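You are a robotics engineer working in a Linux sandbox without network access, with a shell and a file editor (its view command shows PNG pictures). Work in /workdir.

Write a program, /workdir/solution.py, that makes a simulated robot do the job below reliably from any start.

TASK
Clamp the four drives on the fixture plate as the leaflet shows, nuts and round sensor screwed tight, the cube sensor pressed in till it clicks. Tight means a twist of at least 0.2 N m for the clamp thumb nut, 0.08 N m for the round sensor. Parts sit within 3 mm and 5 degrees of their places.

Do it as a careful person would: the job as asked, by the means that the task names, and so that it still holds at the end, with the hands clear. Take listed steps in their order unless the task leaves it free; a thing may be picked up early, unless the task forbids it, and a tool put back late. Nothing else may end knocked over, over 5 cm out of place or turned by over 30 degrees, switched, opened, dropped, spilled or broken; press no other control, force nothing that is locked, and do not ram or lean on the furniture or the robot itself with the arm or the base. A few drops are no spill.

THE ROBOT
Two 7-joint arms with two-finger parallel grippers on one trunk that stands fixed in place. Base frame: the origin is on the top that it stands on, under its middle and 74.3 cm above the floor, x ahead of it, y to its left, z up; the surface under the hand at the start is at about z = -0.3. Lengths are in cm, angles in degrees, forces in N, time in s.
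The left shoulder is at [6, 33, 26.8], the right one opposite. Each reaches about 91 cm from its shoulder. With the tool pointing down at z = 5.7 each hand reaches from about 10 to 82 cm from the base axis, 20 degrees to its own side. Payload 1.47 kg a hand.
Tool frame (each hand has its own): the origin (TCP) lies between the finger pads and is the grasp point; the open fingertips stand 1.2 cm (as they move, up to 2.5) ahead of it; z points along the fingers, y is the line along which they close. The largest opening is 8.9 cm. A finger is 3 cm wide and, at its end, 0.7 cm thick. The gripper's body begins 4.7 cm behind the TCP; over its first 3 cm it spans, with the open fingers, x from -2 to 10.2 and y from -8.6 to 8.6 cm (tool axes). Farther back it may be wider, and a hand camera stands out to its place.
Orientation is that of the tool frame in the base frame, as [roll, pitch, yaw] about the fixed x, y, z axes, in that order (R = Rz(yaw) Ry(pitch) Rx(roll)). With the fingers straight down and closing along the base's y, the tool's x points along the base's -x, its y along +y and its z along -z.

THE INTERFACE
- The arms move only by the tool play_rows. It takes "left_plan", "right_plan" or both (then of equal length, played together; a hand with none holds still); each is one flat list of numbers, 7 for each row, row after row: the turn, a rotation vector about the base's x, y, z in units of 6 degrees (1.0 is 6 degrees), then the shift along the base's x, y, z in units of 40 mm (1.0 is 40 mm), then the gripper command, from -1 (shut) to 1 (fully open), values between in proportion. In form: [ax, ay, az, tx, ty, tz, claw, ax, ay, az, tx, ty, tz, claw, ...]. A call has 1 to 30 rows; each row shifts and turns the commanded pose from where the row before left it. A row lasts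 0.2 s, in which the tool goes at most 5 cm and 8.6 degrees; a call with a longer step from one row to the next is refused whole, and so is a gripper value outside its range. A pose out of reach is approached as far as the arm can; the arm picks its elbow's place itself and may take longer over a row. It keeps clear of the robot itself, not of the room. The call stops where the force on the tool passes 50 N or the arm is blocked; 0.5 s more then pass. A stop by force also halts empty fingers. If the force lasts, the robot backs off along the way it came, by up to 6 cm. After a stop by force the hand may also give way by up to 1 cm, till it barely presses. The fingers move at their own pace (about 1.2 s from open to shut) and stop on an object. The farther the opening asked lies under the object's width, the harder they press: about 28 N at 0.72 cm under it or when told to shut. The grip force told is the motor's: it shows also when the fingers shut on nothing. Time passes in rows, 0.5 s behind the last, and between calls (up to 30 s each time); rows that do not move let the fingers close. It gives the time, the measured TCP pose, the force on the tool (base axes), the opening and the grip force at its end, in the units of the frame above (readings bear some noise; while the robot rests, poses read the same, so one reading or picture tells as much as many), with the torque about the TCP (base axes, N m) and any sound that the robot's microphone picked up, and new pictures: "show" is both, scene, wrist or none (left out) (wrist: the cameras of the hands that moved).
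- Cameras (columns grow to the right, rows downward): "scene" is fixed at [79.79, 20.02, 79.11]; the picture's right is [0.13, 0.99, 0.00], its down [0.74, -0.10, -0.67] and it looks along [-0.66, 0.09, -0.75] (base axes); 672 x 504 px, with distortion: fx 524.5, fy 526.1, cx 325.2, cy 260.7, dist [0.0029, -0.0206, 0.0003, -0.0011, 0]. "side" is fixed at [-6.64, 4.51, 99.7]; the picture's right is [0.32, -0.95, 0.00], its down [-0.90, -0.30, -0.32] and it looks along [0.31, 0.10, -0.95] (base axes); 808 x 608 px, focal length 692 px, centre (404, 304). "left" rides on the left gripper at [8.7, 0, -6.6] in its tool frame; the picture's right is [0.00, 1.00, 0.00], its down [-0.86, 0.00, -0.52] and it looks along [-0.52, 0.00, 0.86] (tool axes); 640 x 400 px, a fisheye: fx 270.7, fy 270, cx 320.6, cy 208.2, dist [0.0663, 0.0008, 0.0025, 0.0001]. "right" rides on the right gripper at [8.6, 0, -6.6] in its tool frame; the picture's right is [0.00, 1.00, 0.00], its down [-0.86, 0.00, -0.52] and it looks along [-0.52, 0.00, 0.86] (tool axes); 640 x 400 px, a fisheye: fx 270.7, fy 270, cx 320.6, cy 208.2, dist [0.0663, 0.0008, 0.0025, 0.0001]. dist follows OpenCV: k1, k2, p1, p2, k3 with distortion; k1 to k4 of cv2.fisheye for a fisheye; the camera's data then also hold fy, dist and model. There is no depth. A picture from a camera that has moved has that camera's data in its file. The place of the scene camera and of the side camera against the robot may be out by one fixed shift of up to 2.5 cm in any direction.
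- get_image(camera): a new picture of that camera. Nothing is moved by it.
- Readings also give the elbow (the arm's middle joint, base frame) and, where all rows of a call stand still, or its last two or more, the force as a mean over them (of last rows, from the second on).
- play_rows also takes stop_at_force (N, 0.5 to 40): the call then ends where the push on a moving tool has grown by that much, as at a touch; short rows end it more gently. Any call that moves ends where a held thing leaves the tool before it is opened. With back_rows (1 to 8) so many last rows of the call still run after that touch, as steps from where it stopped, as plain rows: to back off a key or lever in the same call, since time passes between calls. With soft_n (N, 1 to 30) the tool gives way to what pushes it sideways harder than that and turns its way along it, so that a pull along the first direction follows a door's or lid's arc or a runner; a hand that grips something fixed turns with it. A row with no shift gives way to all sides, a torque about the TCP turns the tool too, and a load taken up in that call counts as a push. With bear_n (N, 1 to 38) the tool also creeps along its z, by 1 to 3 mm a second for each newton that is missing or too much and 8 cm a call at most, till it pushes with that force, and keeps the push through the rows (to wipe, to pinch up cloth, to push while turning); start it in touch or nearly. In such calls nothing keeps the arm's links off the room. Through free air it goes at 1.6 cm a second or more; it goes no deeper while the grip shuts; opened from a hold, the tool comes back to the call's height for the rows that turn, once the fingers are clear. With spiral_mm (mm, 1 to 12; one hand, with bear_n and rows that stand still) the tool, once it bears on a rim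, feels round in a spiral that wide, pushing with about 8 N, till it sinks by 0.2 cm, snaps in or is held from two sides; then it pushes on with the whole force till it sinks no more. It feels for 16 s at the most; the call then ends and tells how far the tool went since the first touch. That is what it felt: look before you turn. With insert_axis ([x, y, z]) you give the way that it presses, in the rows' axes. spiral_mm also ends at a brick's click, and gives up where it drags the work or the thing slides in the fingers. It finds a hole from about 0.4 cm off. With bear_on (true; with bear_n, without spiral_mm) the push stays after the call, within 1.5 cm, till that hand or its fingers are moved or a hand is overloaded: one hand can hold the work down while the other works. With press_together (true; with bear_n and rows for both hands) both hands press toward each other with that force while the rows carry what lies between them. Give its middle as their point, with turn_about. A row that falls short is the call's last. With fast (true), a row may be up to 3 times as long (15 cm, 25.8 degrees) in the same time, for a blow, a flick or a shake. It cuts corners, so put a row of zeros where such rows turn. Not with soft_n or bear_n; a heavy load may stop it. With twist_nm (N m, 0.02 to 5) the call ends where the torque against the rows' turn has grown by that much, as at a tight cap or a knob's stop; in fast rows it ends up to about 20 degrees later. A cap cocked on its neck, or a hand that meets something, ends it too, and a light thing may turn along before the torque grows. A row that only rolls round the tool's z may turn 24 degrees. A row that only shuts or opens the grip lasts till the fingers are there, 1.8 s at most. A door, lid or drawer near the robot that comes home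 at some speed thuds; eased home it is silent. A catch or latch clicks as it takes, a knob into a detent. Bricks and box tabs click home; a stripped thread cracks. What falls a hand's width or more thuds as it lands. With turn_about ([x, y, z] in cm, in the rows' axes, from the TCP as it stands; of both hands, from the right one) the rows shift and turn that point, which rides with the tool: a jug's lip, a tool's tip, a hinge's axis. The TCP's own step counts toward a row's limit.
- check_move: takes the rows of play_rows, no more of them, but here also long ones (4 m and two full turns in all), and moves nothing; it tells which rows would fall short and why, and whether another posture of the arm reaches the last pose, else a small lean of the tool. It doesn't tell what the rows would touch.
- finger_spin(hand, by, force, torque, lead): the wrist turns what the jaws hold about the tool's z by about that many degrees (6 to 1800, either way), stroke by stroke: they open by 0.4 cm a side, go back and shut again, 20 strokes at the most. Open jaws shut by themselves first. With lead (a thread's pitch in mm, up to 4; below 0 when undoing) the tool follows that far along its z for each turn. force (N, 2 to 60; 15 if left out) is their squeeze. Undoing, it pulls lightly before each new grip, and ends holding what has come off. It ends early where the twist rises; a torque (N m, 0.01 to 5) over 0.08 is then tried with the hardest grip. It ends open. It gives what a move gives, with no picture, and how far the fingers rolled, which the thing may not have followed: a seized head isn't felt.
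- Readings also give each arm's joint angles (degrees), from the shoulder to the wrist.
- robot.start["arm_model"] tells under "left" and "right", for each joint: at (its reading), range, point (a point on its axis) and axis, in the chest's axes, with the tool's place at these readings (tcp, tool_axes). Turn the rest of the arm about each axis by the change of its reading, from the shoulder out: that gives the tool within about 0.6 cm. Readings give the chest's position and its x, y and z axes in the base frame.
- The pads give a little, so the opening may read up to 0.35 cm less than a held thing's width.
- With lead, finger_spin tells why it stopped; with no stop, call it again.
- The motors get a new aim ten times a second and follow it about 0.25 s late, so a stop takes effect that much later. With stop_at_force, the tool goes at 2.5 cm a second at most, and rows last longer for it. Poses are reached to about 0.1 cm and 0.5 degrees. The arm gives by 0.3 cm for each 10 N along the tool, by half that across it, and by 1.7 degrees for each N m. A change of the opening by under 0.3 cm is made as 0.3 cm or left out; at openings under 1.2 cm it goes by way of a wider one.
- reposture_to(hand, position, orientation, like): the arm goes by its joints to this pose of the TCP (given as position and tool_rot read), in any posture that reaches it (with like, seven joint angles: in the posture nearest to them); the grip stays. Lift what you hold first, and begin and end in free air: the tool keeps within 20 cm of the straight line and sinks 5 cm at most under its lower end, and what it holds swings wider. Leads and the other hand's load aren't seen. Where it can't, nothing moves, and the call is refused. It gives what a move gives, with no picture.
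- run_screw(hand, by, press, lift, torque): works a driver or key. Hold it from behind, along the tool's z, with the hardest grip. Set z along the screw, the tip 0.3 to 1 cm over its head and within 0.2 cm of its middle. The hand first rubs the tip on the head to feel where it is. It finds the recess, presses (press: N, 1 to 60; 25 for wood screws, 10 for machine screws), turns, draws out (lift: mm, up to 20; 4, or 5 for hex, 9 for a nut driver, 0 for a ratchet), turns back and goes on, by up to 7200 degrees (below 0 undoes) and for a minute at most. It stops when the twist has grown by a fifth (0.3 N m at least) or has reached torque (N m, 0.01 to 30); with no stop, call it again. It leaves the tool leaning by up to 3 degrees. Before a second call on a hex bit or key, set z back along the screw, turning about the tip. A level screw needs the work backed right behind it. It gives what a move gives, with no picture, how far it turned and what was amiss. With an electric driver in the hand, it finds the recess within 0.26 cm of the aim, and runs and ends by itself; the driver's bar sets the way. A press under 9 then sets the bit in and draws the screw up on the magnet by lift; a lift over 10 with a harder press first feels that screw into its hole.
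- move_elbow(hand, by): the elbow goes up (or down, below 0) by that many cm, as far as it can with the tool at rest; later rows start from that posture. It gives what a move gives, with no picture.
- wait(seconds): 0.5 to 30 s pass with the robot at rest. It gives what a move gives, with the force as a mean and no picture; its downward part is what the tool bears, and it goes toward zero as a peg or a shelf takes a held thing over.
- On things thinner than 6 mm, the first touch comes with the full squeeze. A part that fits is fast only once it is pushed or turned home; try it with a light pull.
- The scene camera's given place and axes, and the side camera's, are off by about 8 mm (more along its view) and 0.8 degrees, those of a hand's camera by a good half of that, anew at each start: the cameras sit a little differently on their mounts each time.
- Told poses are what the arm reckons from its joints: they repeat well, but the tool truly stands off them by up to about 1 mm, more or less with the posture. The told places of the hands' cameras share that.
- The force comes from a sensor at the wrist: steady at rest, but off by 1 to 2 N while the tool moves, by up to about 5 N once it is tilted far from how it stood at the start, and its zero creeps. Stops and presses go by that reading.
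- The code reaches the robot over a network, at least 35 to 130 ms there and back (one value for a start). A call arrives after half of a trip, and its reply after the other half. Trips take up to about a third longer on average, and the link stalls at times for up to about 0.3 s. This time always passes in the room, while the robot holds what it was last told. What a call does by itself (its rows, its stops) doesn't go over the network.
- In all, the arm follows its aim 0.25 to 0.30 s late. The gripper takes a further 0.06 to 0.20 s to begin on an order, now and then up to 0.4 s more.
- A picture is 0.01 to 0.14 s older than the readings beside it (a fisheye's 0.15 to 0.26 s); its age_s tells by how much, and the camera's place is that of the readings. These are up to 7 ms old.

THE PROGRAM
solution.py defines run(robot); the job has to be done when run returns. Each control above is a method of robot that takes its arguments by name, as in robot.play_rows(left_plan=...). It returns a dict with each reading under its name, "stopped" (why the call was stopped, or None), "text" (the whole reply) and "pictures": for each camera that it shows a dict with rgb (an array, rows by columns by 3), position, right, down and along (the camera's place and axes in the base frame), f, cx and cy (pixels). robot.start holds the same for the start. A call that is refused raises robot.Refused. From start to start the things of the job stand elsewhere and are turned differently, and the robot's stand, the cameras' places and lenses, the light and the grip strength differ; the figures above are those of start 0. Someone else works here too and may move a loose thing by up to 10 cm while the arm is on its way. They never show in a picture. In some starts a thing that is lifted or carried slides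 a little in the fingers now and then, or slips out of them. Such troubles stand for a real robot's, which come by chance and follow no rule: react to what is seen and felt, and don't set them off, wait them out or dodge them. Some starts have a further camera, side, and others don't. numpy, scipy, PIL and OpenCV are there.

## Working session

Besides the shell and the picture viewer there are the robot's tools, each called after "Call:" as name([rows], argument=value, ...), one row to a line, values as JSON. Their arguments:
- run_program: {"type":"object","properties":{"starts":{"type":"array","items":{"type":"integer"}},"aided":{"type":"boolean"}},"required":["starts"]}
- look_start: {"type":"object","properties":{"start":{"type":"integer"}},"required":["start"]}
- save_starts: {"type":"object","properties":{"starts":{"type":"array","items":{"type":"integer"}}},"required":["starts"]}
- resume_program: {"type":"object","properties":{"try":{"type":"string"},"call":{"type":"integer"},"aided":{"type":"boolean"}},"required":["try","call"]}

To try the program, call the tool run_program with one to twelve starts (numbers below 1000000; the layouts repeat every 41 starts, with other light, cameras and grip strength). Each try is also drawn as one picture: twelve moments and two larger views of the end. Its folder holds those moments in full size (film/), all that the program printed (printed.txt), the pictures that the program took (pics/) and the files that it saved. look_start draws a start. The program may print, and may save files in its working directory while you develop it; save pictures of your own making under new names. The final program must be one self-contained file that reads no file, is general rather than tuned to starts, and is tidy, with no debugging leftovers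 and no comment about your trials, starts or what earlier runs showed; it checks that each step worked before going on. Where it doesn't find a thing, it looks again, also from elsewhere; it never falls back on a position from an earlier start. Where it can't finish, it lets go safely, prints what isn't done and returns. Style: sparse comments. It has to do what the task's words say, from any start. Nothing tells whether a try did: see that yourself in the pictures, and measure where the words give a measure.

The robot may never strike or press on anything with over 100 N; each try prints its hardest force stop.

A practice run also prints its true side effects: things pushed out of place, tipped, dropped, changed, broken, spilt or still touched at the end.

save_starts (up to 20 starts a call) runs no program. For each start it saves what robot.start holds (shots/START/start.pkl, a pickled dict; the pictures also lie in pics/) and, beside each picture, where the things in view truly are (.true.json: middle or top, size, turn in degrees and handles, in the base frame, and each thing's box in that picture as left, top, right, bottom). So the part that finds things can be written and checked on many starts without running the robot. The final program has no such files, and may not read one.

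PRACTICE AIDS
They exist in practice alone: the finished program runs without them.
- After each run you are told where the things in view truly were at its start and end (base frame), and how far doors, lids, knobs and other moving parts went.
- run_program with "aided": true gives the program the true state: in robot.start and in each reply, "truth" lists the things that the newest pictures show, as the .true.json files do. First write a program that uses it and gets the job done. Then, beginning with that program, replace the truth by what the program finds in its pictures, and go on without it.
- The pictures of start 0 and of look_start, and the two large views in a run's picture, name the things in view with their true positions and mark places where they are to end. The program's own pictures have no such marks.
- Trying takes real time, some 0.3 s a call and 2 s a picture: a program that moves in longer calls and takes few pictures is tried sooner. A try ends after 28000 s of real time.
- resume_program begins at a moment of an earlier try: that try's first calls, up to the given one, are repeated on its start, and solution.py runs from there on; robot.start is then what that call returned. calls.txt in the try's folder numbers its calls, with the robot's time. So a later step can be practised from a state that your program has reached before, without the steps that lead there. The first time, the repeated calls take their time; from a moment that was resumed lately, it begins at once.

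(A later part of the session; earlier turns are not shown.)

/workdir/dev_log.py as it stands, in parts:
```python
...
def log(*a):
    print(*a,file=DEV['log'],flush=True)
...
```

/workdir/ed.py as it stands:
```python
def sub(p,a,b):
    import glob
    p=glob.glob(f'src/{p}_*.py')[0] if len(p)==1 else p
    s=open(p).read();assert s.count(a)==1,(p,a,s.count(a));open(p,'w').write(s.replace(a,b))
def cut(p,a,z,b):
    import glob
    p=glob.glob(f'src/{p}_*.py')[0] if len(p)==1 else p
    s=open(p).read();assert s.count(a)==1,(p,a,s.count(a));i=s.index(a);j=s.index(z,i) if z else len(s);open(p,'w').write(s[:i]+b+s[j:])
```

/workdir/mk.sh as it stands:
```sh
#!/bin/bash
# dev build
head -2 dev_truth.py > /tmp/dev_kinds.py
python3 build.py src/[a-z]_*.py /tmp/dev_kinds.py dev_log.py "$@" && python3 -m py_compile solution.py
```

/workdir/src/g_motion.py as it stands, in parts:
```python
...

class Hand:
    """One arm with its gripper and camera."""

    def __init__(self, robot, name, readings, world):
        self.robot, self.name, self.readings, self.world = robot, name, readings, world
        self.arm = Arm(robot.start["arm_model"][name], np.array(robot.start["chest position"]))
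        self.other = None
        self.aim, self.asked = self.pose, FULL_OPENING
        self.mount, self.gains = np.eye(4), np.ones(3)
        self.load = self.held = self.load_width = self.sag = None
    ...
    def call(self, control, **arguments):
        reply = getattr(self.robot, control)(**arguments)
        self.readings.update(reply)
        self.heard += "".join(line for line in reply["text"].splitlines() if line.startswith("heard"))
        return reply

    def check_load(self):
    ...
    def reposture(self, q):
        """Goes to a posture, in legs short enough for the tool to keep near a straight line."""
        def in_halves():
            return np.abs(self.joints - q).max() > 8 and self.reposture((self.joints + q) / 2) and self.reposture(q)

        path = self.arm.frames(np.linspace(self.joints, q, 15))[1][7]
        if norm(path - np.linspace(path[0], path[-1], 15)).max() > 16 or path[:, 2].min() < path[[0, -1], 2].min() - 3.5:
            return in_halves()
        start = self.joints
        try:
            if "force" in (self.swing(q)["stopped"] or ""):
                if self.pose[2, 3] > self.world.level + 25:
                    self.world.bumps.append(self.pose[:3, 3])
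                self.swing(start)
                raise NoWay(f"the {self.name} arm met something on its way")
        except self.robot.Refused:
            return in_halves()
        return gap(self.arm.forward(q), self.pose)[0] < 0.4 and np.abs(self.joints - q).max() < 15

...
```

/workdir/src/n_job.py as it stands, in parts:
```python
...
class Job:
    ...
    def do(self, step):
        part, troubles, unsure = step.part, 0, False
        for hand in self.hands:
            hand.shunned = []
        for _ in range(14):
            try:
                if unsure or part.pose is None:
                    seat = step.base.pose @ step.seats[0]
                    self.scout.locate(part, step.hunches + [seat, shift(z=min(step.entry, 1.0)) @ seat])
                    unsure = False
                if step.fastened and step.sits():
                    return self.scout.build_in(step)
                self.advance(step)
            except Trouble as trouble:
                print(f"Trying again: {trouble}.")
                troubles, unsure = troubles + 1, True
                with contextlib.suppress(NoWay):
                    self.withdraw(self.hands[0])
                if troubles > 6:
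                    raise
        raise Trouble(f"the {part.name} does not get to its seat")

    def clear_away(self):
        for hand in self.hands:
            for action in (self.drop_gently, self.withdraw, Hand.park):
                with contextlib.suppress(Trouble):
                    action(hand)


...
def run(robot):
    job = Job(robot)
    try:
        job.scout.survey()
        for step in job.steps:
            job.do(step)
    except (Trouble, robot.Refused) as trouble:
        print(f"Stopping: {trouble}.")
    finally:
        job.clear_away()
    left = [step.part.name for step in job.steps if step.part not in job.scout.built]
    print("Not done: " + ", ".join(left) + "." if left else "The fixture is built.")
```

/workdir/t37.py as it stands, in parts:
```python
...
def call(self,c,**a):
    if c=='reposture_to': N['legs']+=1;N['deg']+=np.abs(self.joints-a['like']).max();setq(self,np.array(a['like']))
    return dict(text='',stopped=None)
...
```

```bash
cd /workdir && cat src/d_*.py
```

```text
from c_shapes import *  #dev


# ---------------------------------------------------------------- pictures

BENCH_COLOUR = np.array([110.0, 135.0, 155.0])


def paint_masks(rgb):
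    """For each paint, the pixels of a white-balanced picture that may show it."""
    r, g, b = np.moveaxis(np.log(rgb + 8), -1, 0)
    warm, cool, light = r - g, b - g, rgb.max(-1)
    grey = (np.abs(warm) < 0.13) & (np.abs(cool) < 0.17) & (cool - warm < 0.19)
    dark = (light < 88) & (np.abs(warm) < 0.25) & (np.abs(cool) < 0.2) & ((cool - warm < 0.22) | (light < 50))
    return {
        "bench": (warm < -0.07) & (cool > 0.03) & (cool < 0.27) & (cool - warm > 0.17) & (light > 55),
        "pale": grey & (light > 75),
        "cream": (warm > -0.09) & (warm < 0.15) & (cool > -0.25) & (cool - warm < 0.1) & (light > 45),
        "label": (np.abs(warm) < 0.2) & (np.abs(cool) < 0.25),
        "dark": dark,
        "black": dark & (light < 52),
        "red": (warm > 0.33) & (cool > -0.4) & (cool < 0.25),
        "maroon": (warm > 0.08) & (cool > -0.2) & (cool < warm + 0.07) & (cool < 0.35) & (light > 38),
        "olive": (warm > -0.2) & (warm < 0.42) & (cool < -0.08) & (light > 30),
        "brass": (warm > -0.06) & (warm < 0.42) & (cool < np.where(light > 200, -0.15, -0.33)) & (light > 35),
        "green": (warm < -0.2) & (cool < -0.12) & (light > 35),
        "blue": (cool > 0.3) & (warm < 0.02) & (light > 45),
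        "purple": (warm > 0.1) & (cool > 0.18) & (cool > 0.8 * warm) & (light > 38),
    }


class View:
    """A picture from a hand's fisheye camera, with what of the robot stood in it."""

    def __init__(self, picture, hand):
        self.hand, self.rgb = hand, picture["rgb"]
        axes = Rotation.from_matrix(np.c_[picture["right"], picture["down"], picture["along"]]).as_matrix()
        self.told = pose(picture["position"], axes)
        self.focal = np.array([picture["f"], picture["fy"]])
        self.middle = np.array([picture["cx"], picture["cy"]]) - 0.5
        self.bend = np.r_[1, picture["dist"]][::-1]
        self.tool, self.fingers = hand.pose, finger_solids(hand.opening)
        self.load = hand.load and (hand.load, hand.pose @ hand.held)
        self.spheres = []
        for side in (hand, hand.other):
            C, r, link = side.arm.spheres(side.joints)
            self.spheres += list(np.c_[C[0], r][(link < 5) | (side is not hand)]) + list(beads(C[0, 0], C[0, 0] - 24 * Z, 5.5, 5))

    @property
    def camera(self):
        return self.told @ self.hand.mount

    @property
    def eye(self):
        return self.camera[:3, 3]

    def image(self):
        burnt = np.clip((self.rgb.min(-1, keepdims=True) - 215.0) / 30, 0, 1)
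        gains = self.hand.gains + burnt * (self.hand.gains.mean() - self.hand.gains)
        return cv2.GaussianBlur(np.float32(self.rgb * gains), (0, 0), 0.6)

    def masks(self):
        return paint_masks(self.image)

    def project(self, P):
        L = apply(inv(self.camera), P)
        aside = np.hypot(L[..., 0], L[..., 1]) + 1e-12
        angle = np.arctan2(aside, L[..., 2])
        return L[..., :2] * (angle * np.polyval(self.bend, angle ** 2) / aside)[..., None] * self.focal + self.middle

    def rays(self, pixels):
        """Sight lines in the camera's axes."""
        v = (pixels - self.middle) / self.focal
        angle = radius = norm(v) + 1e-12
        for _ in range(15):
            angle = radius / np.polyval(self.bend, angle ** 2)
        return np.c_[v * (np.sin(angle) / radius)[:, None], np.cos(angle)]

    def frames(self, pixels):
        return (pixels > 2).all(-1) & (pixels < np.array(self.rgb.shape[1::-1]) - 3).all(-1) & (norm(pixels - self.middle) < 305)

    def lookup(self, mask, pixels):
        column, row = np.moveaxis(np.clip(pixels + 0.5, 0, np.array(mask.shape[1::-1]) - 1).astype(int), -1, 0)
        return mask[row, column]

    def sees(self, P, others=(), margin=0.0):
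        """Which points lie in the picture, hidden neither by the robot nor by the given (part, pose) pairs."""
        seen, eye, back = self.frames(self.project(P)), self.eye, inv(self.tool)
        for solid in self.fingers:
            seen[seen] = ~solid.hides(apply(back, P[seen]), apply(back, eye), margin)
        sight, spheres = P[seen] - eye, np.array(self.spheres)
        ahead = unit(sight) @ (spheres[:, :3] - eye).T
        seen[seen] = ~((ahead > 0) & (ahead < norm(sight)[:, None])
                       & (norm(spheres[:, :3] - eye) ** 2 - ahead ** 2 < spheres[:, 3] ** 2)).any(1)
        for part, T in others:
            seen[seen] = ~part.shape.hides(apply(inv(T), P[seen]), apply(inv(T), eye))
        return seen

    def open_area(self):
        """The pixels that show the room rather than the robot."""
        rows, columns = self.rgb.shape[:2]
        pixels = np.stack(np.meshgrid(np.arange(1.5, columns, 4), np.arange(1.5, rows, 4)), -1)
        area = self.frames(pixels)
        area[area] = self.sees(apply(self.camera, 80 * self.rays(pixels[area])), [self.load] if self.load else [], 0.5)
        return np.kron(area, np.ones((4, 4), bool))

    def shows(self, paints, pixels):
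        """1 where a pixel shows its paint, 0 where it does not, NaN for paints that mirror or vanish."""
        shown = np.full(len(pixels), np.nan)
        for paint in set(paints) & set(self.masks):
            shown[paints == paint] = self.lookup(self.masks[paint], pixels[paints == paint])
        return shown


# ---------------------------------------------------------------- fitting a shape to pictures

class Outline:
    """The edges of a shape that a view shows, and the picture's edges found across each of them."""

    def __init__(self, view, shape, T, others, reach):
        eye = apply(inv(T), view.eye)
        sight = unit(eye - shape.points)
        f1, f2 = (sight * shape.n1).sum(1), (sight * shape.n2).sum(1)
        rim = f1 * f2 < 0
        seen = rim | ((np.minimum(f1, f2) > 0.1) & ~shape.smooth)
        lifted = shape.points + 0.02 * unit(shape.n1 + shape.n2)
        seen[seen] = view.sees(apply(T, lifted[seen]), others)
        seen[seen] = ~shape.hides(lifted[seen], eye)
        self.count = seen.sum()
        if not self.count:
            return
        P, centre, rim = apply(T, shape.points[seen]), apply(T, shape.centre), rim[seen]
        self.pixels = pixels = view.project(P)
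        slopes = np.stack([view.project(P + 0.01 * axis) - pixels for axis in (X, Y, Z)], -1) / 0.01
        along = np.einsum("nij,nj->ni", slopes, shape.steps[seen] @ T[:3, :3].T)
        across = unit(along)[:, ::-1] * [1, -1]
        rate = np.einsum("ni,nij->nj", across, slopes)
        outward = np.sign((rate * ((shape.n1 + shape.n2)[seen] @ T[:3, :3].T)).sum(1, keepdims=True))
        self.across = across = across * outward
        self.rates = np.c_[rate, np.cross(P - centre, rate)] * outward
        self.weights = np.minimum(norm(along), 4) / 4 * np.where(rim, 1, 0.5) * np.where(shape.paints[seen] == "steel", 0.5, 1)

        span = int(np.clip(reach * norm(rate).max() + 4, 5, 45))
        spots = pixels[:, None] + np.arange(-span, span + 0.1, 0.5)[:, None] * across[:, None]
        colours = np.mean([cv2.remap(view.image, np.float32(spots + side * unit(along)[:, None]), None, cv2.INTER_CUBIC,
                                     borderMode=cv2.BORDER_REPLICATE) for side in (-1, 0, 1)], 0)
        step = norm(colours[:, 4:] - colours[:, :-4])
        before, here, after = step[:, :-2], step[:, 1:-1], step[:, 2:]
        contrast = np.where((here > before) & (here >= after), here / (norm(colours[:, 3:-3]) + 60), 0)
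        best = np.argsort(-contrast, 1)[:, :3 + span // 3]
        before, here, after, contrast = (np.take_along_axis(a, best, 1) for a in (before, here, after, contrast))
        self.offsets = (best + 3 + np.clip((after - before) / (4 * here - 2 * before - 2 * after + 1e-6), -1, 1)) / 2 - span
        inside = pixels[:, None] + (self.offsets - 1.6)[..., None] * across[:, None]
        wrong = view.shows(np.repeat(shape.paints[seen], best.shape[1]), inside.reshape(-1, 2)).reshape(best.shape) == 0
        self.trust = contrast ** 2 / (contrast ** 2 + 0.07 ** 2) * np.where(wrong, 0.35, 1) * (0.7 + np.minimum(contrast, 0.3))

    def agreement(self, x, blur):
        return self.trust * np.exp(-0.5 * ((self.offsets - (self.rates @ x)[:, None]) / blur) ** 2)

    def votes(self, moves, blur):
        """How well the edges agree after each of many small moves."""
        grid = np.arange(-46, 47)
        table = (self.trust[..., None] * np.exp(-0.5 * ((self.offsets[..., None] - grid) / blur) ** 2)).max(1)
        index = np.clip(np.float32(self.rates) @ np.float32(moves.T) + 46.5, 0, 92).astype(np.intp)
        return self.weights @ np.take_along_axis(table, index, 1)


class Fit:
    """A shape's pose refined on pictures. `spread` has the expected errors as columns of shift and turn."""

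    def __init__(self, views, shape, T, spread, others=()):
        self.pose, self.edges, self.paint, self.evidence, self.total = T, 0.0, 0.0, 0.0, 0.0
        sizes = norm(spread[:3].T) + norm(spread[3:].T) * shape.half.max()
        used = np.zeros(len(sizes))
        for stage, (reach, blurs) in enumerate(((2.5 * sizes.max(), (2.5, 2, 1.5)), (0.1, (2, 1.4, 1, 1)), (0, (1, 0.7, 0.7)))):
            self.outlines = outlines = [o for o in (Outline(v, shape, self.pose, others, reach) for v in views) if o.count]
            if not outlines:
                return
            u = np.zeros(len(sizes))
            if stage == 0:
                tries = np.random.default_rng(0).normal(0, 1, (1200, len(u))) * np.linspace(0, 1.6, 1200)[:, None]
                tries *= sizes > 0.25 * sizes.max()
                votes = sum(o.votes(tries @ spread.T, 1.8) for o in outlines)
                u = tries[np.argmax(votes * (1 - 0.012 * (tries ** 2).sum(1)))]
            for blur in np.repeat(blurs, 2):
                H, g = np.eye(len(u)), -used
                for o in outlines:
                    share = o.agreement(spread @ u, blur)
                    share = share / (share.sum(1, keepdims=True) + 0.15) * o.weights[:, None] / blur ** 2
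                    J = o.rates @ spread
                    H, g = H + J.T @ (J * share.sum(1, keepdims=True)), g + J.T @ (share * o.offsets).sum(1)
                u = np.linalg.solve(H, g)
            used = used + u
            self.pose = about(apply(self.pose, shape.centre), twist(spread @ u)) @ self.pose
        self.evidence = sum(o.weights.sum() for o in outlines)
        self.edges = sum(o.weights @ o.agreement(spread @ u, 1.0).max(1) for o in outlines) / self.evidence
        right, area = painted(views, shape, self.pose, others)
        if area.any():
            self.paint = np.exp(np.average(np.log((right + 0.05 * area + 0.2) / (1.05 * area + 0.7)), weights=np.sqrt(area)))
        self.total = (self.edges - 0.3) * self.evidence + 0.5 * (right - 0.3 * area).sum()

    @property
    def score(self):
        return self.edges * self.paint


def painted(views, shape, T, others):
    """For each paint, how much of its surface is seen in the right colour, and how much is seen at all."""
    colours = shape.skin_paints
    right, area = np.zeros((2, len(colours)))
    for view in views:
        eye = apply(inv(T), view.eye)
        lifted = shape.skin + 0.02 * shape.skin_normals
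        facing = (unit(eye - shape.skin) * shape.skin_normals).sum(1)
        seen = (facing > 0.25) & np.isin(colours, list(view.masks))
        seen[seen] = view.sees(apply(T, lifted[seen]), others)
        seen[seen] = ~shape.hides(lifted[seen], eye)
        area[seen] += facing[seen] ** 2
        right[seen] += facing[seen] ** 2 * view.shows(colours[seen], view.project(apply(T, shape.skin[seen])))
    return np.array([(right[colours == colour].sum(), area[colours == colour].sum()) for colour in set(colours)]).T


def leeway(aside, up, tilt, yaw, axes=np.eye(3)):
    """A spread for Fit, from cm and degrees."""
    return np.kron(np.eye(2), axes) * np.r_[np.broadcast_to(aside, 2), up, np.radians(np.r_[np.broadcast_to(tilt, 2), yaw])]


# ---------------------------------------------------------------- calibrating the hand cameras

def balance_white(views):
    """Gains that give the bench its usual colour."""
    pixels = np.concatenate([cv2.blur(v.rgb, (5, 5))[v.open_area][::23] for v in views]).astype(float)
    r, g, b = np.log(pixels + 8).T
    bench = (b - r > 0.1) & (b - r < 0.8) & (np.abs(b - g - 0.4 * (b - r)) < 0.1) & (pixels[:, 1] > 75)
    tint = b - r
    counts, bins = np.histogram(tint[bench], np.arange(0.1, 0.8, 0.01))
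    counts = ndimage.gaussian_filter1d(counts.astype(float), 2.0)
    peaks = np.flatnonzero((counts == ndimage.maximum_filter1d(counts, 9)) & (counts > 0.2 * counts.max()))
    return BENCH_COLOUR / np.median(pixels[bench & (np.abs(tint - bins[peaks[-1]]) < 0.05)], 0)


def match_views(views):
    """Spots seen in two views: both views' numbers and both sight lines."""
    sift, spots = cv2.SIFT_create(1500, contrastThreshold=0.012, enable_precise_upscale=True), []
    for view in views:
        mask = cv2.erode(np.uint8(view.open_area), np.ones((17, 17)))
        keys, looks = sift.detectAndCompute(cv2.cvtColor(view.rgb, cv2.COLOR_RGB2GRAY), mask)
        small = np.array([k.size < 8 for k in keys])
        spots.append((view.rays(np.array([k.pt for k in keys]))[small], np.sqrt(looks / looks.sum(1, keepdims=True))[small]))
    matches = []
    for i, j in itertools.combinations(range(len(views)), 2):
        (a, looks_a), (b, looks_b) = spots[i], spots[j]
        planes = unit(np.cross(a @ views[i].told[:3, :3].T, views[j].eye - views[i].eye))
        alike = np.where(np.abs(planes @ views[j].told[:3, :3] @ b.T) < 0.07, looks_a @ looks_b.T, 0)
        best, (second, first) = alike.argmax(1), np.partition(alike, -2, 1)[:, -2:].T
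        good = (alike.argmax(0)[best] == np.arange(len(a))) & (first > 0.9) & (1 - first < 0.55 * (1 - second))
        matches += [(i, j, *a[k], *b[best[k]]) for k in np.flatnonzero(good)]
    matches = np.array(matches)
    return matches[:, :2].T.astype(int), np.stack([matches[:, 2:5], matches[:, 5:]])


def adjust_mounts(views, numbers, rays, anchors):
    """Sets each camera's place on its hand so that matched sight lines meet.

    `anchors` has for each hand a point, in the told and in the true camera's axes.
    """
    hands = list(dict.fromkeys(v.hand for v in views))
    owner, told = np.array([hands.index(v.hand) for v in views]), np.array([v.told for v in views])
    prior = np.array([0.3, 0.3, 0.7, 0.007, 0.007, 0.007] * len(hands) + ([0.04] * 3 + [0.0006] * 3) * len(views))
    x, rows = np.zeros(len(prior)), np.arange(numbers.shape[1])

    def lines(nudge):
        moves = x.reshape(-1, 6)
        C = (told @ [twist(m + nudge) for m in moves[owner] + moves[len(hands):]])[numbers]
        return list(zip(C[..., :3, 3], np.einsum("snij,snj->sni", C[..., :3, :3], rays)))

    def miss(first, second):
        na, nb = np.cross(second[0] - first[0], first[1]), np.cross(second[0] - first[0], second[1])
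        return (na * second[1]).sum(1) / np.hypot(norm(na), norm(nb)) * views[0].focal[0]

    for blur in (8, 4, 2, 1, 0.6, 0.4, 0.4, 0.4):
        first, second = lines(0)
        errors, J = miss(first, second), np.zeros((len(rows), len(x)))
        for k, nudge in enumerate(np.eye(6) * 1e-5):
            moved = lines(nudge)
            for view, changed in zip(numbers, (miss(moved[0], second), miss(first, moved[1]))):
                for slot in (owner[view], len(hands) + view):
                    J[rows, 6 * slot + k] += (changed - errors) / 1e-5
        weights = 1 / (1 + (errors / blur) ** 2) ** 2 / blur ** 2
        H, g = J.T @ (J * weights[:, None]) + np.diag(prior ** -2), J.T @ (weights * errors) + x / prior ** 2
        for hand, (given, seen) in anchors.items():
            own = slice(6 * hands.index(hand), 6 * hands.index(hand) + 6)
            A = np.c_[np.eye(3), np.cross(np.eye(3), seen).T] / 0.015
            H[own, own] += A.T @ A
            g[own] += A.T @ (apply(twist(x[own]), seen) - given) / 0.015
        x -= np.linalg.solve(H, g)
    for hand, move in zip(hands, x.reshape(-1, 6)):
        hand.mount = twist(move)


def calibrate(views):
    """Finds both cameras' colour gains and true places."""
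    numbers, rays = match_views(views)
    adjust_mounts(views, numbers, rays, {})
    anchors = {}
    for hand in {v.hand for v in views}:
        own = [v for v in views if v.hand is hand]
        hand.gains = balance_white(own)
        still = copy.copy(own[-1])
        still.rgb, still.fingers = np.mean([v.rgb for v in own], 0), []
        found = Fit([still], pads_shape(hand.opening), still.tool, leeway(0.15, 0.35, 0.1, 0.1, still.tool[:3, :3]))
        if found.edges > 0.6:
            anchors[hand] = (inv(still.told) @ still.tool)[:3, 3], (inv(still.camera) @ found.pose)[:3, 3]
    adjust_mounts(views, numbers, rays, anchors)
```

```bash
cd /workdir && cat src/h_*.py; cat dev_log.py
```

```text
from g_motion import *  #dev


# ---------------------------------------------------------------- finding things

LAYER = 0.6
# Each kind's telling paint, the least score of a true fit, and the sides that can face up, the usual one first.
LOOKS = {
    "plate": ("pale", 0.35, [Z]),
    "board": ("dark", 0.45, [Z]),
    "rack": ("dark", 0.35, [Z]),
    "full board": ("dark", 0.4, [Z]),
    "full rack": ("blue", 0.25, [Z]),
    "comb": ("cream", 0.35, [Z, Y, -Y, -Z, X, -X]),
    "bar": ("pale", 0.36, [Z, -Z, Y, X]),
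    "sleeve": ("black", 0.2, [Z, X]),
    "nut": ("brass", 0.35, [Z, -Z, X]),
    "round": ("maroon", 0.3, [unit((0, 1, -0.05)), Z]),
    "cube": ("purple", 0.3, [X, Z]),
    **{colour: ("brass" if colour == "yellow" else colour, 0.25, [Z, X, -X, Y, -Y]) for colour in DRIVES},
}
# Turns after which a part looks nearly the same.
DOUBLES = {
    "cube": [turn(X, 90), turn(X, 180), turn(X, 270), turn(Y, 90), turn(Y, 270)],
    "comb": [turn(axis, 180) for axis in (X, Y, Z)],
    **dict.fromkeys(("round", "nut", "bar"), [turn(Y, 180)]),
    **dict.fromkeys(("plate", "full board", "full rack") + DRIVES, [turn(Z, 180)]),
}


def likeness(part, fit):
    """1 or more where a fit shows the part; the round sensor shows little of itself from above."""
    return fit.score / LOOKS[part.kind][1] * (2.7 if part.kind == "round" and tilt_of(fit.pose) < 20 else 1)


def confirms(part, fit):
    """Where a part is expected, clear edges make up for colours dulled by shade or glare."""
    if part.kind == "plate":
        return fit.edges > 0.45 or fit.edges > 0.3 and fit.paint > 0.45
    return likeness(part, fit) > (0.5 if fit.edges > 0.4 else 1)


def resting(shape, up):
    """The shape's pose with this side up, over the origin and touching z = 0."""
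    T = pose(R=Rotation.align_vectors([Z], [up])[0].as_matrix()) @ pose(-shape.centre)
    return shift(z=-apply(T, shape.corners)[:, 2].min()) @ T


def on_grid(level):
    return np.dstack([GRID, np.full(GRID.shape[:2], level)])


class Census:
    """For points over the bench, the share of some views in which they show each paint."""

    def __init__(self, views, world):
        self.views, self.world, self.level = views, world, world.level
        self.sights, self.shares = {}, {}

    def sight(self, layer):
        if layer not in self.sights:
            P, self.sights[layer] = on_grid(self.level + layer * LAYER), []
            for view in self.views:
                pixels = view.project(P)
                weight = view.lookup(view.open_area, pixels) * view.frames(pixels) * np.minimum(40 / norm(P - view.eye), 1.3) ** 3
                self.sights[layer].append((np.float32(pixels), np.float32(weight)))
        return self.sights[layer]

    def share(self, paint, layer):
        if (paint, layer) not in self.shares:
            sights = self.sight(layer)
            shown = sum(view.lookup(view.masks[paint], pixels) * weight for view, (pixels, weight) in zip(self.views, sights))
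            self.shares[paint, layer] = shown / (sum(weight for _, weight in sights) + 0.3)
        return self.shares[paint, layer]

    def guesses(self, part, up, base, area, count):
        """The poses, with this side up at this height, at which the colours suit a part best."""
        shape, paint, rng = part.shape, LOOKS[part.kind][0], np.random.default_rng(0)
        T = shift(z=base) @ resting(shape, up)
        P, N, colours = apply(T, shape.skin), shape.skin_normals @ T[:3, :3].T, shape.skin_paints
        upper = (N[:, 2] > 0.5) | (P[:, 2] > max(base + 3, P[:, 2].max() - 1.5))
        inside = [(P[i], colours[i]) for i in rng.permutation(np.flatnonzero(upper & np.isin(colours, list(self.views[0].masks))))[:70]]
        top = P[colours == paint, 2].max()
        ring = (P + 0.8 * N)[(np.abs(N[:, 2]) < 0.5) & (P[:, 2] <= top)]
        if part.kind == "round" and up[2] > 0.5:
            # Slanted views show an upright band in front of the foot of its axis.
            inside, top = [((base + z) * Z, colour) for z, colour in ((0, paint), (LAYER, paint), (3, "olive"))], base
        ring = ring[body_distance(apply(inv(T), ring) - shape.centre, shape.half, shape.is_round) > 0.5]
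        ring = rng.permutation(ring) * [1, 1, 0] + top * Z
        side = np.round(np.arctan2(*(ring[:, :2] / np.abs(ring[:, :2]).max(0)).T) / (np.pi / 2)) % 4

        likely = ndimage.maximum_filter(self.share(paint, round(top / LAYER)), 4 * int(shape.half.max()) + 3)
        cells = np.argwhere(area & (likely > min(0.35, 0.6 * likely[area].max(initial=0))))
        yaws = np.arange(0, 360, 7.5 if np.ptp(P[:, :2]) > 5 else 22.5)

        def shown(point, its_paint):
            padded = np.pad(self.share(its_paint, round(point[2] / LAYER)), 40)
            steps, stride = np.round((spin(2, np.radians(yaws)) @ point)[:, :2] / CELL).astype(int), [padded.shape[1], 1]
            return padded.ravel()[((cells + 40) @ stride)[:, None] + steps @ stride]

        beside = [np.mean([shown(p, paint) for p in ring[side == k][:12]], 0) for k in set(side)]
        scores = sum(shown(*probe) for probe in inside) / len(inside) - 0.4 * (np.mean(beside, 0) + np.max(beside, 0))
        found = []
        while len(found) < count and scores.max(initial=0) > 0.08:
            i, k = np.unravel_index(scores.argmax(), scores.shape)
            found.append((scores[i, k], flat(*GRID[tuple(cells[i])], self.level, yaws[k]) @ T))
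            alike = (np.abs(wrap(yaws - yaws[k], 180)) < 35) | (shape.is_round and abs(up[2]) > 0.5)
            scores[np.ix_(norm(cells - cells[i]) * CELL < max(1.5, 0.5 * shape.half.max()), alike)] = 0
        return found

    def find(self, part, ups, bases, near=None):
        """Looks for a part on the given sides and heights; sets its pose and tells whether it was found."""
        world, shape, others = self.world, part.shape, self.world.around(part)
        P = on_grid(self.level + 1)
        area = ndimage.binary_dilation(world.bench if world.bare is None else world.bare > 0, iterations=3)
        area &= world.robot_distance(P) > 0
        if near is not None:
            area &= norm(GRID - near[:2]) < 18
        guesses = []
        for up, base in itertools.product(ups, bases):
            free, P = area.copy(), on_grid(self.level + base)[area]
            if not (up[2] > 0.5 and base == HOLDER_FLOORS.get(part.kind)):
                middle = apply(resting(shape, up), shape.centre)
                free[area] = ((world.part_distance(P + middle, [part]) > shape.half.min() - 0.7)
                              & (world.part_distance(P, [part]) < (0.7 if base else np.inf)))
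            for twin, _ in others:
                if twin.kind == part.kind:
                    free &= norm(GRID - twin.centre[:2]) > 1.5
            guesses += self.guesses(part, up, base, free, 2 if base else 5)
        guesses.sort(key=lambda guess: -guess[0])
        size = shape.half.max()
        spread = leeway(0.3, 0.3, 8 / size, min(10, 20 / size))
        poses = [T for score, T in guesses[:6 if len(ups) == 1 else 24] if score > 0.35 * guesses[0][0]]
        poses = [A for T in poses for A in doubles(part, T) if part.kind == "round" or tilt_of(inv(T) @ A) < 1]
        fits = [Fit(best_views(self.views, shape, T, others, 4), shape, T, spread, others) for T in poses]
        fits = [f for f in fits if f.evidence > 15 and world.supports(part, f.pose)]
        self.note = [round(float(g[0]), 2) for g in guesses[:3]], [round(float(f.score), 2) for f in fits], None  #dev
        if not fits:
            return False
        best = max(fits, key=lambda fit: likeness(part, fit))
        best = settle_double(best_views(self.views, shape, best.pose, others, 7), part, best.pose, others)
        self.note = *self.note[:2], best  #dev
        if likeness(part, best) < 1 or not world.supports(part, best.pose):
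            return False
        if part.kind == "plate" and world.clutter is None:
            world.level = best.pose[2, 3]
        part.lay(world.settled(part, best.pose))
        return True


def best_views(views, shape, T, others, count):
    P = apply(T, shape.skin[::len(shape.skin) // 40])
    worth = [view.sees(P, others).mean() / norm(view.eye - P.mean(0)) ** 2 for view in views]
    return [views[i] for i in np.argsort(worth)[::-1][:count]]


def pin_tint(views, shape, T, others):
    """How brassy the pictures are where a sensor in this pose has its pin."""
    pin, tints = np.array([[0, 0, 2 * shape.half[2] - 0.25]]), []
    for view in views:
        if view.sees(apply(T, pin), others)[0] and not shape.solids[0].hides(pin, apply(inv(T), view.eye))[0]:
            r, g, b = np.log(view.lookup(view.image, view.project(apply(T, pin[0]))) + 8)
            tints.append((r + g) / 2 - b + 0.2)
    return np.sum(tints) / (len(tints) + 0.5)


def doubles(part, T):
    pivot = part.shape.solids[0].centre if part.kind == "cube" else part.shape.centre
    return [T] + [T @ about(pivot, double) for double in DOUBLES.get(part.kind, [])]


def settle_double(views, part, T, others):
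    """The fit at the right one of the poses in which a part looks nearly the same."""
    shape = part.shape
    spread = leeway(0.12, 0.12, 4 / shape.half.max(), 4 / shape.half.max())

    def merit(A):
        if part.kind == "cube":
            return pin_tint(views, shape, A, others)
        if part.kind == "plate":
            return Fit(views, BOSS_SHAPE, A, leeway(0.05, 0.05, 0.1, 0.1), others).edges
        return Fit(views, shape, A, spread, others).total

    settle_double.note = sorted(round(merit(A), 2) for A in doubles(part, T))[::-1][:2]  #dev
    return Fit(views, shape, max(doubles(part, T), key=merit), spread, others)


def bench_seen(census):
    """The cells that show the bench or a known part on it."""
    world = census.world
    shown = ndimage.binary_opening(census.share("bench", 0) > 0.22, iterations=2)
    patches, _ = ndimage.label(shown | (world.part_distance(on_grid(world.level + 0.3)) < 0.8))
    sure = ndimage.binary_erosion(census.share("bench", 0) > 0.7, iterations=4)
    return np.isin(patches, patches[sure])


def outline_bench(census):
    seen = bench_seen(census)
    outline = cv2.convexHull(np.int32(np.argwhere(seen)[:, ::-1]))
    bench = census.world.bench = cv2.fillConvexPoly(np.zeros(seen.shape, np.uint8), outline, 1) > 0
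    census.world.inland = (ndimage.distance_transform_edt(bench) - ndimage.distance_transform_edt(~bench)) * CELL


def map_bench(census):
    """Notes where the leaflets and unknown things stand, and where the bench is bare."""
    world, seen = census.world, bench_seen(census)
    far = GRID[..., 0] > LEAFLET_NEAREST
    behind = far & (np.cumsum(seen[::-1], 0)[::-1] == 0) & (GRID[..., 1] < GRID[seen & far, 1].max())
    behind = ndimage.binary_opening(behind, np.ones((1, 15)))
    world.leaflets = ndimage.distance_transform_edt(~behind, (CELL * np.cos(LEAFLET_LEAN), CELL)) - CELL / 2
    strange = world.bench & ~seen & (world.leaflets > 1) & (world.robot_distance(on_grid(world.level)) > 1)
    strange = ndimage.binary_opening(strange, np.ones((9, 9)))
    world.clutter = ndimage.distance_transform_edt(~strange) * CELL - CELL / 2
    world.bare = ndimage.distance_transform_edt(np.pad(world.bench & ~strange & ~behind, 1))[1:-1, 1:-1] * CELL
import time as _time, pickle as _pickle, traceback as _tb
_call = Hand.call
DEV={'n':0,'data':[],'log':open('log.txt','w'),'t0':_time.time(),'truth':[]}
np.set_printoptions(linewidth=200,suppress=True,precision=2)
def log(*a):
    print(*a,file=DEV['log'],flush=True)
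def _logged(self, control, **a):
    try: r=_call(self, control, **a)
    except self.robot.Refused as e:
        log('   REFUSED',control,e,np.round(a.get('like',0)),np.round(a.get('position',0),1)); raise
    DEV['n']+=1
    if control not in('get_image',):
        L=self.readings;h=self.name
        known=('time_s','chest','left_','right_')
        extra=[l for l in r['text'].split('\n') if not l.startswith(known) and 'joints allow' not in l]
        o={k:v for k,v in a.items() if not k.endswith('plan') and k not in('position','orientation','like','hand','seconds')}
        n=len(a.get(h+'_plan',[]))//7
        if control=='check_move':
            if 'fall short' in r['text']: log('   CHECK',extra)
        elif control!='wait' or extra or DEV.get('all'):
            log(f"   #{DEV['n']} {L['time_s']} {h[0]} {control[:6]}{n or ''} {o or ''} p{L[h+'_position']} r{L[h+'_tool_rot']} F{L[h+'_wrist_force']} T{L[h+'_wrist_torque']} w{L[h+'_gripper_width']}/{L[h+'_gripper_force']}".replace(', ',',').replace("'",''),
              ('q'+str(np.round(L[h+'_joint angles']).astype(int).tolist()).replace(' ','')+' d%.0f'%np.abs(self.joints-a.get('like',self.joints)).max()) if control in('reposture_to','finger_spin') else '',' | '.join(extra))
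    else:
        c=a['camera'];DEV['truth']=r.get('truth') or []
        DEV['data'].append(dict(n=DEV['n'],tag=DEV.get('tag'),hand=self.name,camera=c,pic={k:v for k,v in r['pictures'][c].items() if k!='rgb'},tool=self.pose,opening=self.opening,
             q={k.name:k.joints for k in (self,self.other)},truth=r.get('truth'),load=self.load and self.load.name,held=self.held,mount=self.mount,gains=self.gains,level=self.world.level,
             parts={p.name:(p.kind,None if p.pose is None else p.pose.copy()) for p in self.world.parts}))
    return r
Hand.call=_logged
def dump():
    _pickle.dump(DEV['data'],open('views.pkl','wb'))
    if 'job' in DEV:
        J=DEV['job'];W=J.world
        _pickle.dump(DEV.get('states',[]),open('states.pkl','wb'))
def snapshot(tag):
    J=DEV['job'];W=J.world
    DEV.setdefault('states',[]).append(dict(n=DEV['n'],tag=tag,level=W.level,maps=(W.leaflets,W.bench,W.clutter,W.bare),parts=[(p.kind,p.name,p.pose,p.last_seen) for p in W.parts],
        hands=[(h.name,h.mount,h.gains,h.aim,h.asked) for h in J.hands],steps=[(s.part in J.scout.built,s.fastened) for s in J.steps]))
def off(part,T):
    c=[t for t in DEV['truth'] if TRUE_KINDS.get(t['name'])==part.kind]
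    if T is None or not c: return '-'
    m=apply(T,part.shape.centre);t=min(c,key=lambda t:norm(m-t['centre']))
    return 'off%s yaw%.1f tilt%.1f/%s'%(m-t['centre']+(part.kind=='board')*.8*Z,wrap(yaw_of(T)-t['yaw'],180),tilt_of(T),t['tilt'])
def patch(owner,name,after,before=None):
    f=owner[name] if isinstance(owner,dict) else getattr(owner,name)
    def g(*a,**k):
        t=_time.process_time()
        if before: before(*a,**k)
        r=f(*a,**k);DEV['dt']=_time.process_time()-t
        try: after(r,*a,**k)
        except Exception: log(_tb.format_exc())
        return r
    owner.__setitem__(name,g) if isinstance(owner,dict) else setattr(owner,name,g)
def _surveyed(r,self):
    DEV['truth']=[t for d in DEV['data'] for t in d['truth'] or []]
    log('SURVEY level %.2f cpu %.0f'%(self.world.level,DEV['dt']))
    for p in self.world.parts: log('  s',p.name,None if p.pose is None else p.centre,off(p,p.pose))
patch(Scout,'survey',_surveyed)
patch(Scout,'fit',lambda f,self,part,views,T,aside,up=.08:log('  fit v%d'%(len(DEV['data'])-1),part.name,len(views),aside,'e%.2f p%.2f s%.2f n%.0f'%(f.edges,f.paint,f.score,f.evidence),'moved',apply(f.pose,part.shape.centre)-apply(T,part.shape.centre),off(part,f.pose)))
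def _sl(r,self,hand,view):
    c,w,slid=self.note;T=view.tool@hand.held
    log('  load v%d'%(len(DEV['data'])-1),'close e%.2f n%.0f wide e%.2f'%(c.edges,c.evidence,w.edges),'SLID' if slid else '','by',apply(hand.held,hand.load.shape.centre)-apply(DEV['held'],hand.load.shape.centre),'%.1f'%gap(hand.held,DEV['held'])[1],off(hand.load,T))
patch(Scout,'sight_load',_sl,lambda self,hand,view:DEV.update(held=hand.held))
patch(Scout,'locate',lambda r,self,part,*a:log('LOCATED',part.name,part.centre,off(part,part.pose)),lambda self,part,*a:log('LOCATE',part.name))
patch(Census,'find',lambda r,self,part,*a:log('  find',part.name,r,self.note[:2],self.note[2] and 's%.2f'%self.note[2].score,'%.0fs'%DEV['dt']))
def _plan(r,hands,part,seats,sweep,ahead=True):
    if ahead: log('PLAN',part.name,'sweep',sweep,r and (r[0].name,'cost %.1f'%r[1].cost,'open %.2f'%r[1].opening,'seat' if any(r[2] is s for s in seats) else 'bench',r[2][:3,3]),'%.0fs'%DEV['dt'])
patch(globals(),'plan',_plan)
def _do(self,step):
    DEV['tag']=step.part.name;log('STEP',step.part.name,'call',DEV['n'],'t',self.hands[0].readings['time_s']);snapshot(step.part.name);dump()
patch(Job,'do',lambda r,self,step:log('DONE',step.part.name,DEV.get('misfit')),_do)
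patch(Step,'sits',lambda r,self,*a:DEV.update(misfit=np.array(self.misfit())))
patch(Job,'offer',lambda r,self,hand,T,entry:log('  offered',(hand.pose-T)[:3,3]),lambda self,hand,T,entry:log('  offer',T[:3,3]))
patch(Job,'__init__',lambda r,self,robot:DEV.update(job=self))
patch(Trouble,'__init__',lambda r,self,*a:log('TROUBLE',*a))
_run=run
def run(robot):
    try: _run(robot)
    except Exception as e: log(_tb.format_exc());print('CRASH',repr(e)[:100])
    finally: log('END t',DEV['job'].hands[0].readings['time_s'],'real %.0f'%(_time.time()-DEV['t0']));dump()
```

```bash
cd /workdir && sleep 420; cat /tmp/t37a.txt /tmp/t37b.txt | sort -n; pgrep -f t37.py; grep -h REFUSED runs/02[2-5]*/log.txt | cut -c1-110 | sed 's/[0-9]//g' | sort | uniq -c | sort -rn | head
```

```text
0 tour 11/16 legs 66 deg 5229 43
1 tour 11/16 cu:llr legs 78 deg 4869 23
2 tour 11/16 cu:lll legs 69 deg 5726 21
3 tour 11/16 cu:lll legs 75 deg 5101 20
4 tour 11/16 cu:rrr legs 56 deg 3556 12
5 tour 11/16 nu:NONE cu:NONE legs 50 deg 3457 15
6 tour 11/16 cu:NONE legs 61 deg 4147 17
7 tour 11/16 ro:lll legs 58 deg 4115 23
8 tour 11/16 ro:lrl nu:rr cu:lll legs 106 deg 6097 32
9 tour 11/16 ba:lr legs 79 deg 5123 23
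10 tour 11/16 ro:lrr nu:ll legs 71 deg 4763 21
11 tour 11/16 ro:lrr legs 69 deg 4935 25
12 tour 11/16 ro:rrr legs 68 deg 4625 35
13 tour 11/16 cu:llr legs 81 deg 4843 22
14 tour 11/16 ro:NONE nu:ll cu:rrl legs 82 deg 5108 45
15 tour 11/16 cu:lll legs 63 deg 5376 23
16 tour 11/16 nu:ll nu:NONE cu:rlr legs 65 deg 4778 19
17 tour 11/16 ro:lrr co:lr nu:ll legs 93 deg 5649 29
18 tour 11/16 legs 54 deg 4631 16
19 tour 11/16 ro:rrr legs 81 deg 5167 18
20 tour 11/16 nu:ll nu:ll legs 75 deg 5094 24
21 tour 11/17 ro:lrl legs 102 deg 7094 30
22 tour 11/16 ro:llr nu:ll legs 89 deg 6244 28
23 tour 11/16 nu:rl cu:lll legs 77 deg 5442 28
24 tour 11/16 ro:lll cu:llr legs 90 deg 5332 28
25 tour 11/16 ro:lll legs 57 deg 4703 16
26 tour 11/16 cu:llr legs 79 deg 5016 23
27 tour 11/16 ro:lrr nu:ll legs 90 deg 6674 26
28 tour 11/16 ro:rrl legs 71 deg 5702 31
29 tour 11/16 nu:ll legs 74 deg 5342 20
31 tour 11/16 legs 60 deg 3930 14
33 tour 11/16 ro:llr legs 71 deg 5699 25
35 tour 11/16 cu:lll legs 74 deg 6015 27
37 tour 11/16 legs 75 deg 5319 20
9296
9299
     17    REFUSED reposture_to it found no way there; nothing moved [-. -.  . .  . .  .] [ . -.
     16    REFUSED reposture_to it found no way there; nothing moved [ .  -.  -.  .  .  -. -.] [.
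     11    REFUSED reposture_to it found no way there; nothing moved [ .   . -.  . -.  -.   .] [.
      8    REFUSED reposture_to it found no way there; nothing moved [. -. -. . . -. -.] [. . 
      8    REFUSED reposture_to it found no way there; nothing moved [ . -.  . .  .  .  .] [ . -.
      7    REFUSED reposture_to it found no way there; nothing moved [  . -.  . .  .  .  .] [ . -.
      6    REFUSED reposture_to it found no way there; nothing moved [  . -.  . .  . . .] [  . -.
      6    REFUSED reposture_to it found no way there; nothing moved [  .  -.  -.  .  .  -. -.] [.
      5    REFUSED reposture_to it found no way there; nothing moved [ . -.  . .  .  .  .] [ .  -.
      4    REFUSED reposture_to it found no way there; nothing moved [  . -.  . .  .  . .] [ . -.
```

```bash
cd /workdir && sleep 60; cat /tmp/t37a.txt /tmp/t37b.txt | sort -n | tail -11; python3 - <<'E'
from ed import *
sub('g','''class Hand:
''','''class Refusal(NoWay):
    """The robot does not take a call."""


class Hand:
''')
sub('g','''        reply = getattr(self.robot, control)(**arguments)
''','''        try:
            reply = getattr(self.robot, control)(**arguments)
        except self.robot.Refused as refusal:
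            raise Refusal(f"{control} was refused ({refusal})") from refusal
''')
sub('g','''        except self.robot.Refused:
            return in_halves()''','''        except Refusal:
            return in_halves()''')
sub('n','''    except (Trouble, robot.Refused) as trouble:
        print(f"Stopping: {trouble}.")
    finally:
        job.clear_away()
''','''    except Trouble as trouble:
        print(f"Stopping: {trouble}.")
    except Exception as error:
        print(f"Stopping on an error: {error!r}.")
        log(_tb.format_exc())  #dev
    job.clear_away()
''')
sub('dev_log.py','except self.robot.Refused as e:','except Refusal as e:')
sub('dev_log.py',"lambda r,self,*a:log('TROUBLE',*a))","lambda r,self,*a:isinstance(self,Refusal) or log('TROUBLE',*a))")
E
./mk.sh; pgrep -f t37.py
```

```text
26 tour 11/16 cu:llr legs 79 deg 5016 23
27 tour 11/16 ro:lrr nu:ll legs 90 deg 6674 26
28 tour 11/16 ro:rrl legs 71 deg 5702 31
29 tour 11/16 nu:ll legs 74 deg 5342 20
30 tour 11/16 ro:rrr ba:rr nu:rl legs 85 deg 5837 45
31 tour 11/16 legs 60 deg 3930 14
32 tour 11/16 ro:lrr ba:lr cu:lll legs 84 deg 6003 58
33 tour 11/16 ro:llr legs 71 deg 5699 25
35 tour 11/16 cu:lll legs 74 deg 6015 27
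37 tour 11/16 legs 75 deg 5319 20
39 tour 11/16 ro:lll ba:ll nu:lr legs 78 deg 5372 32
9296
```

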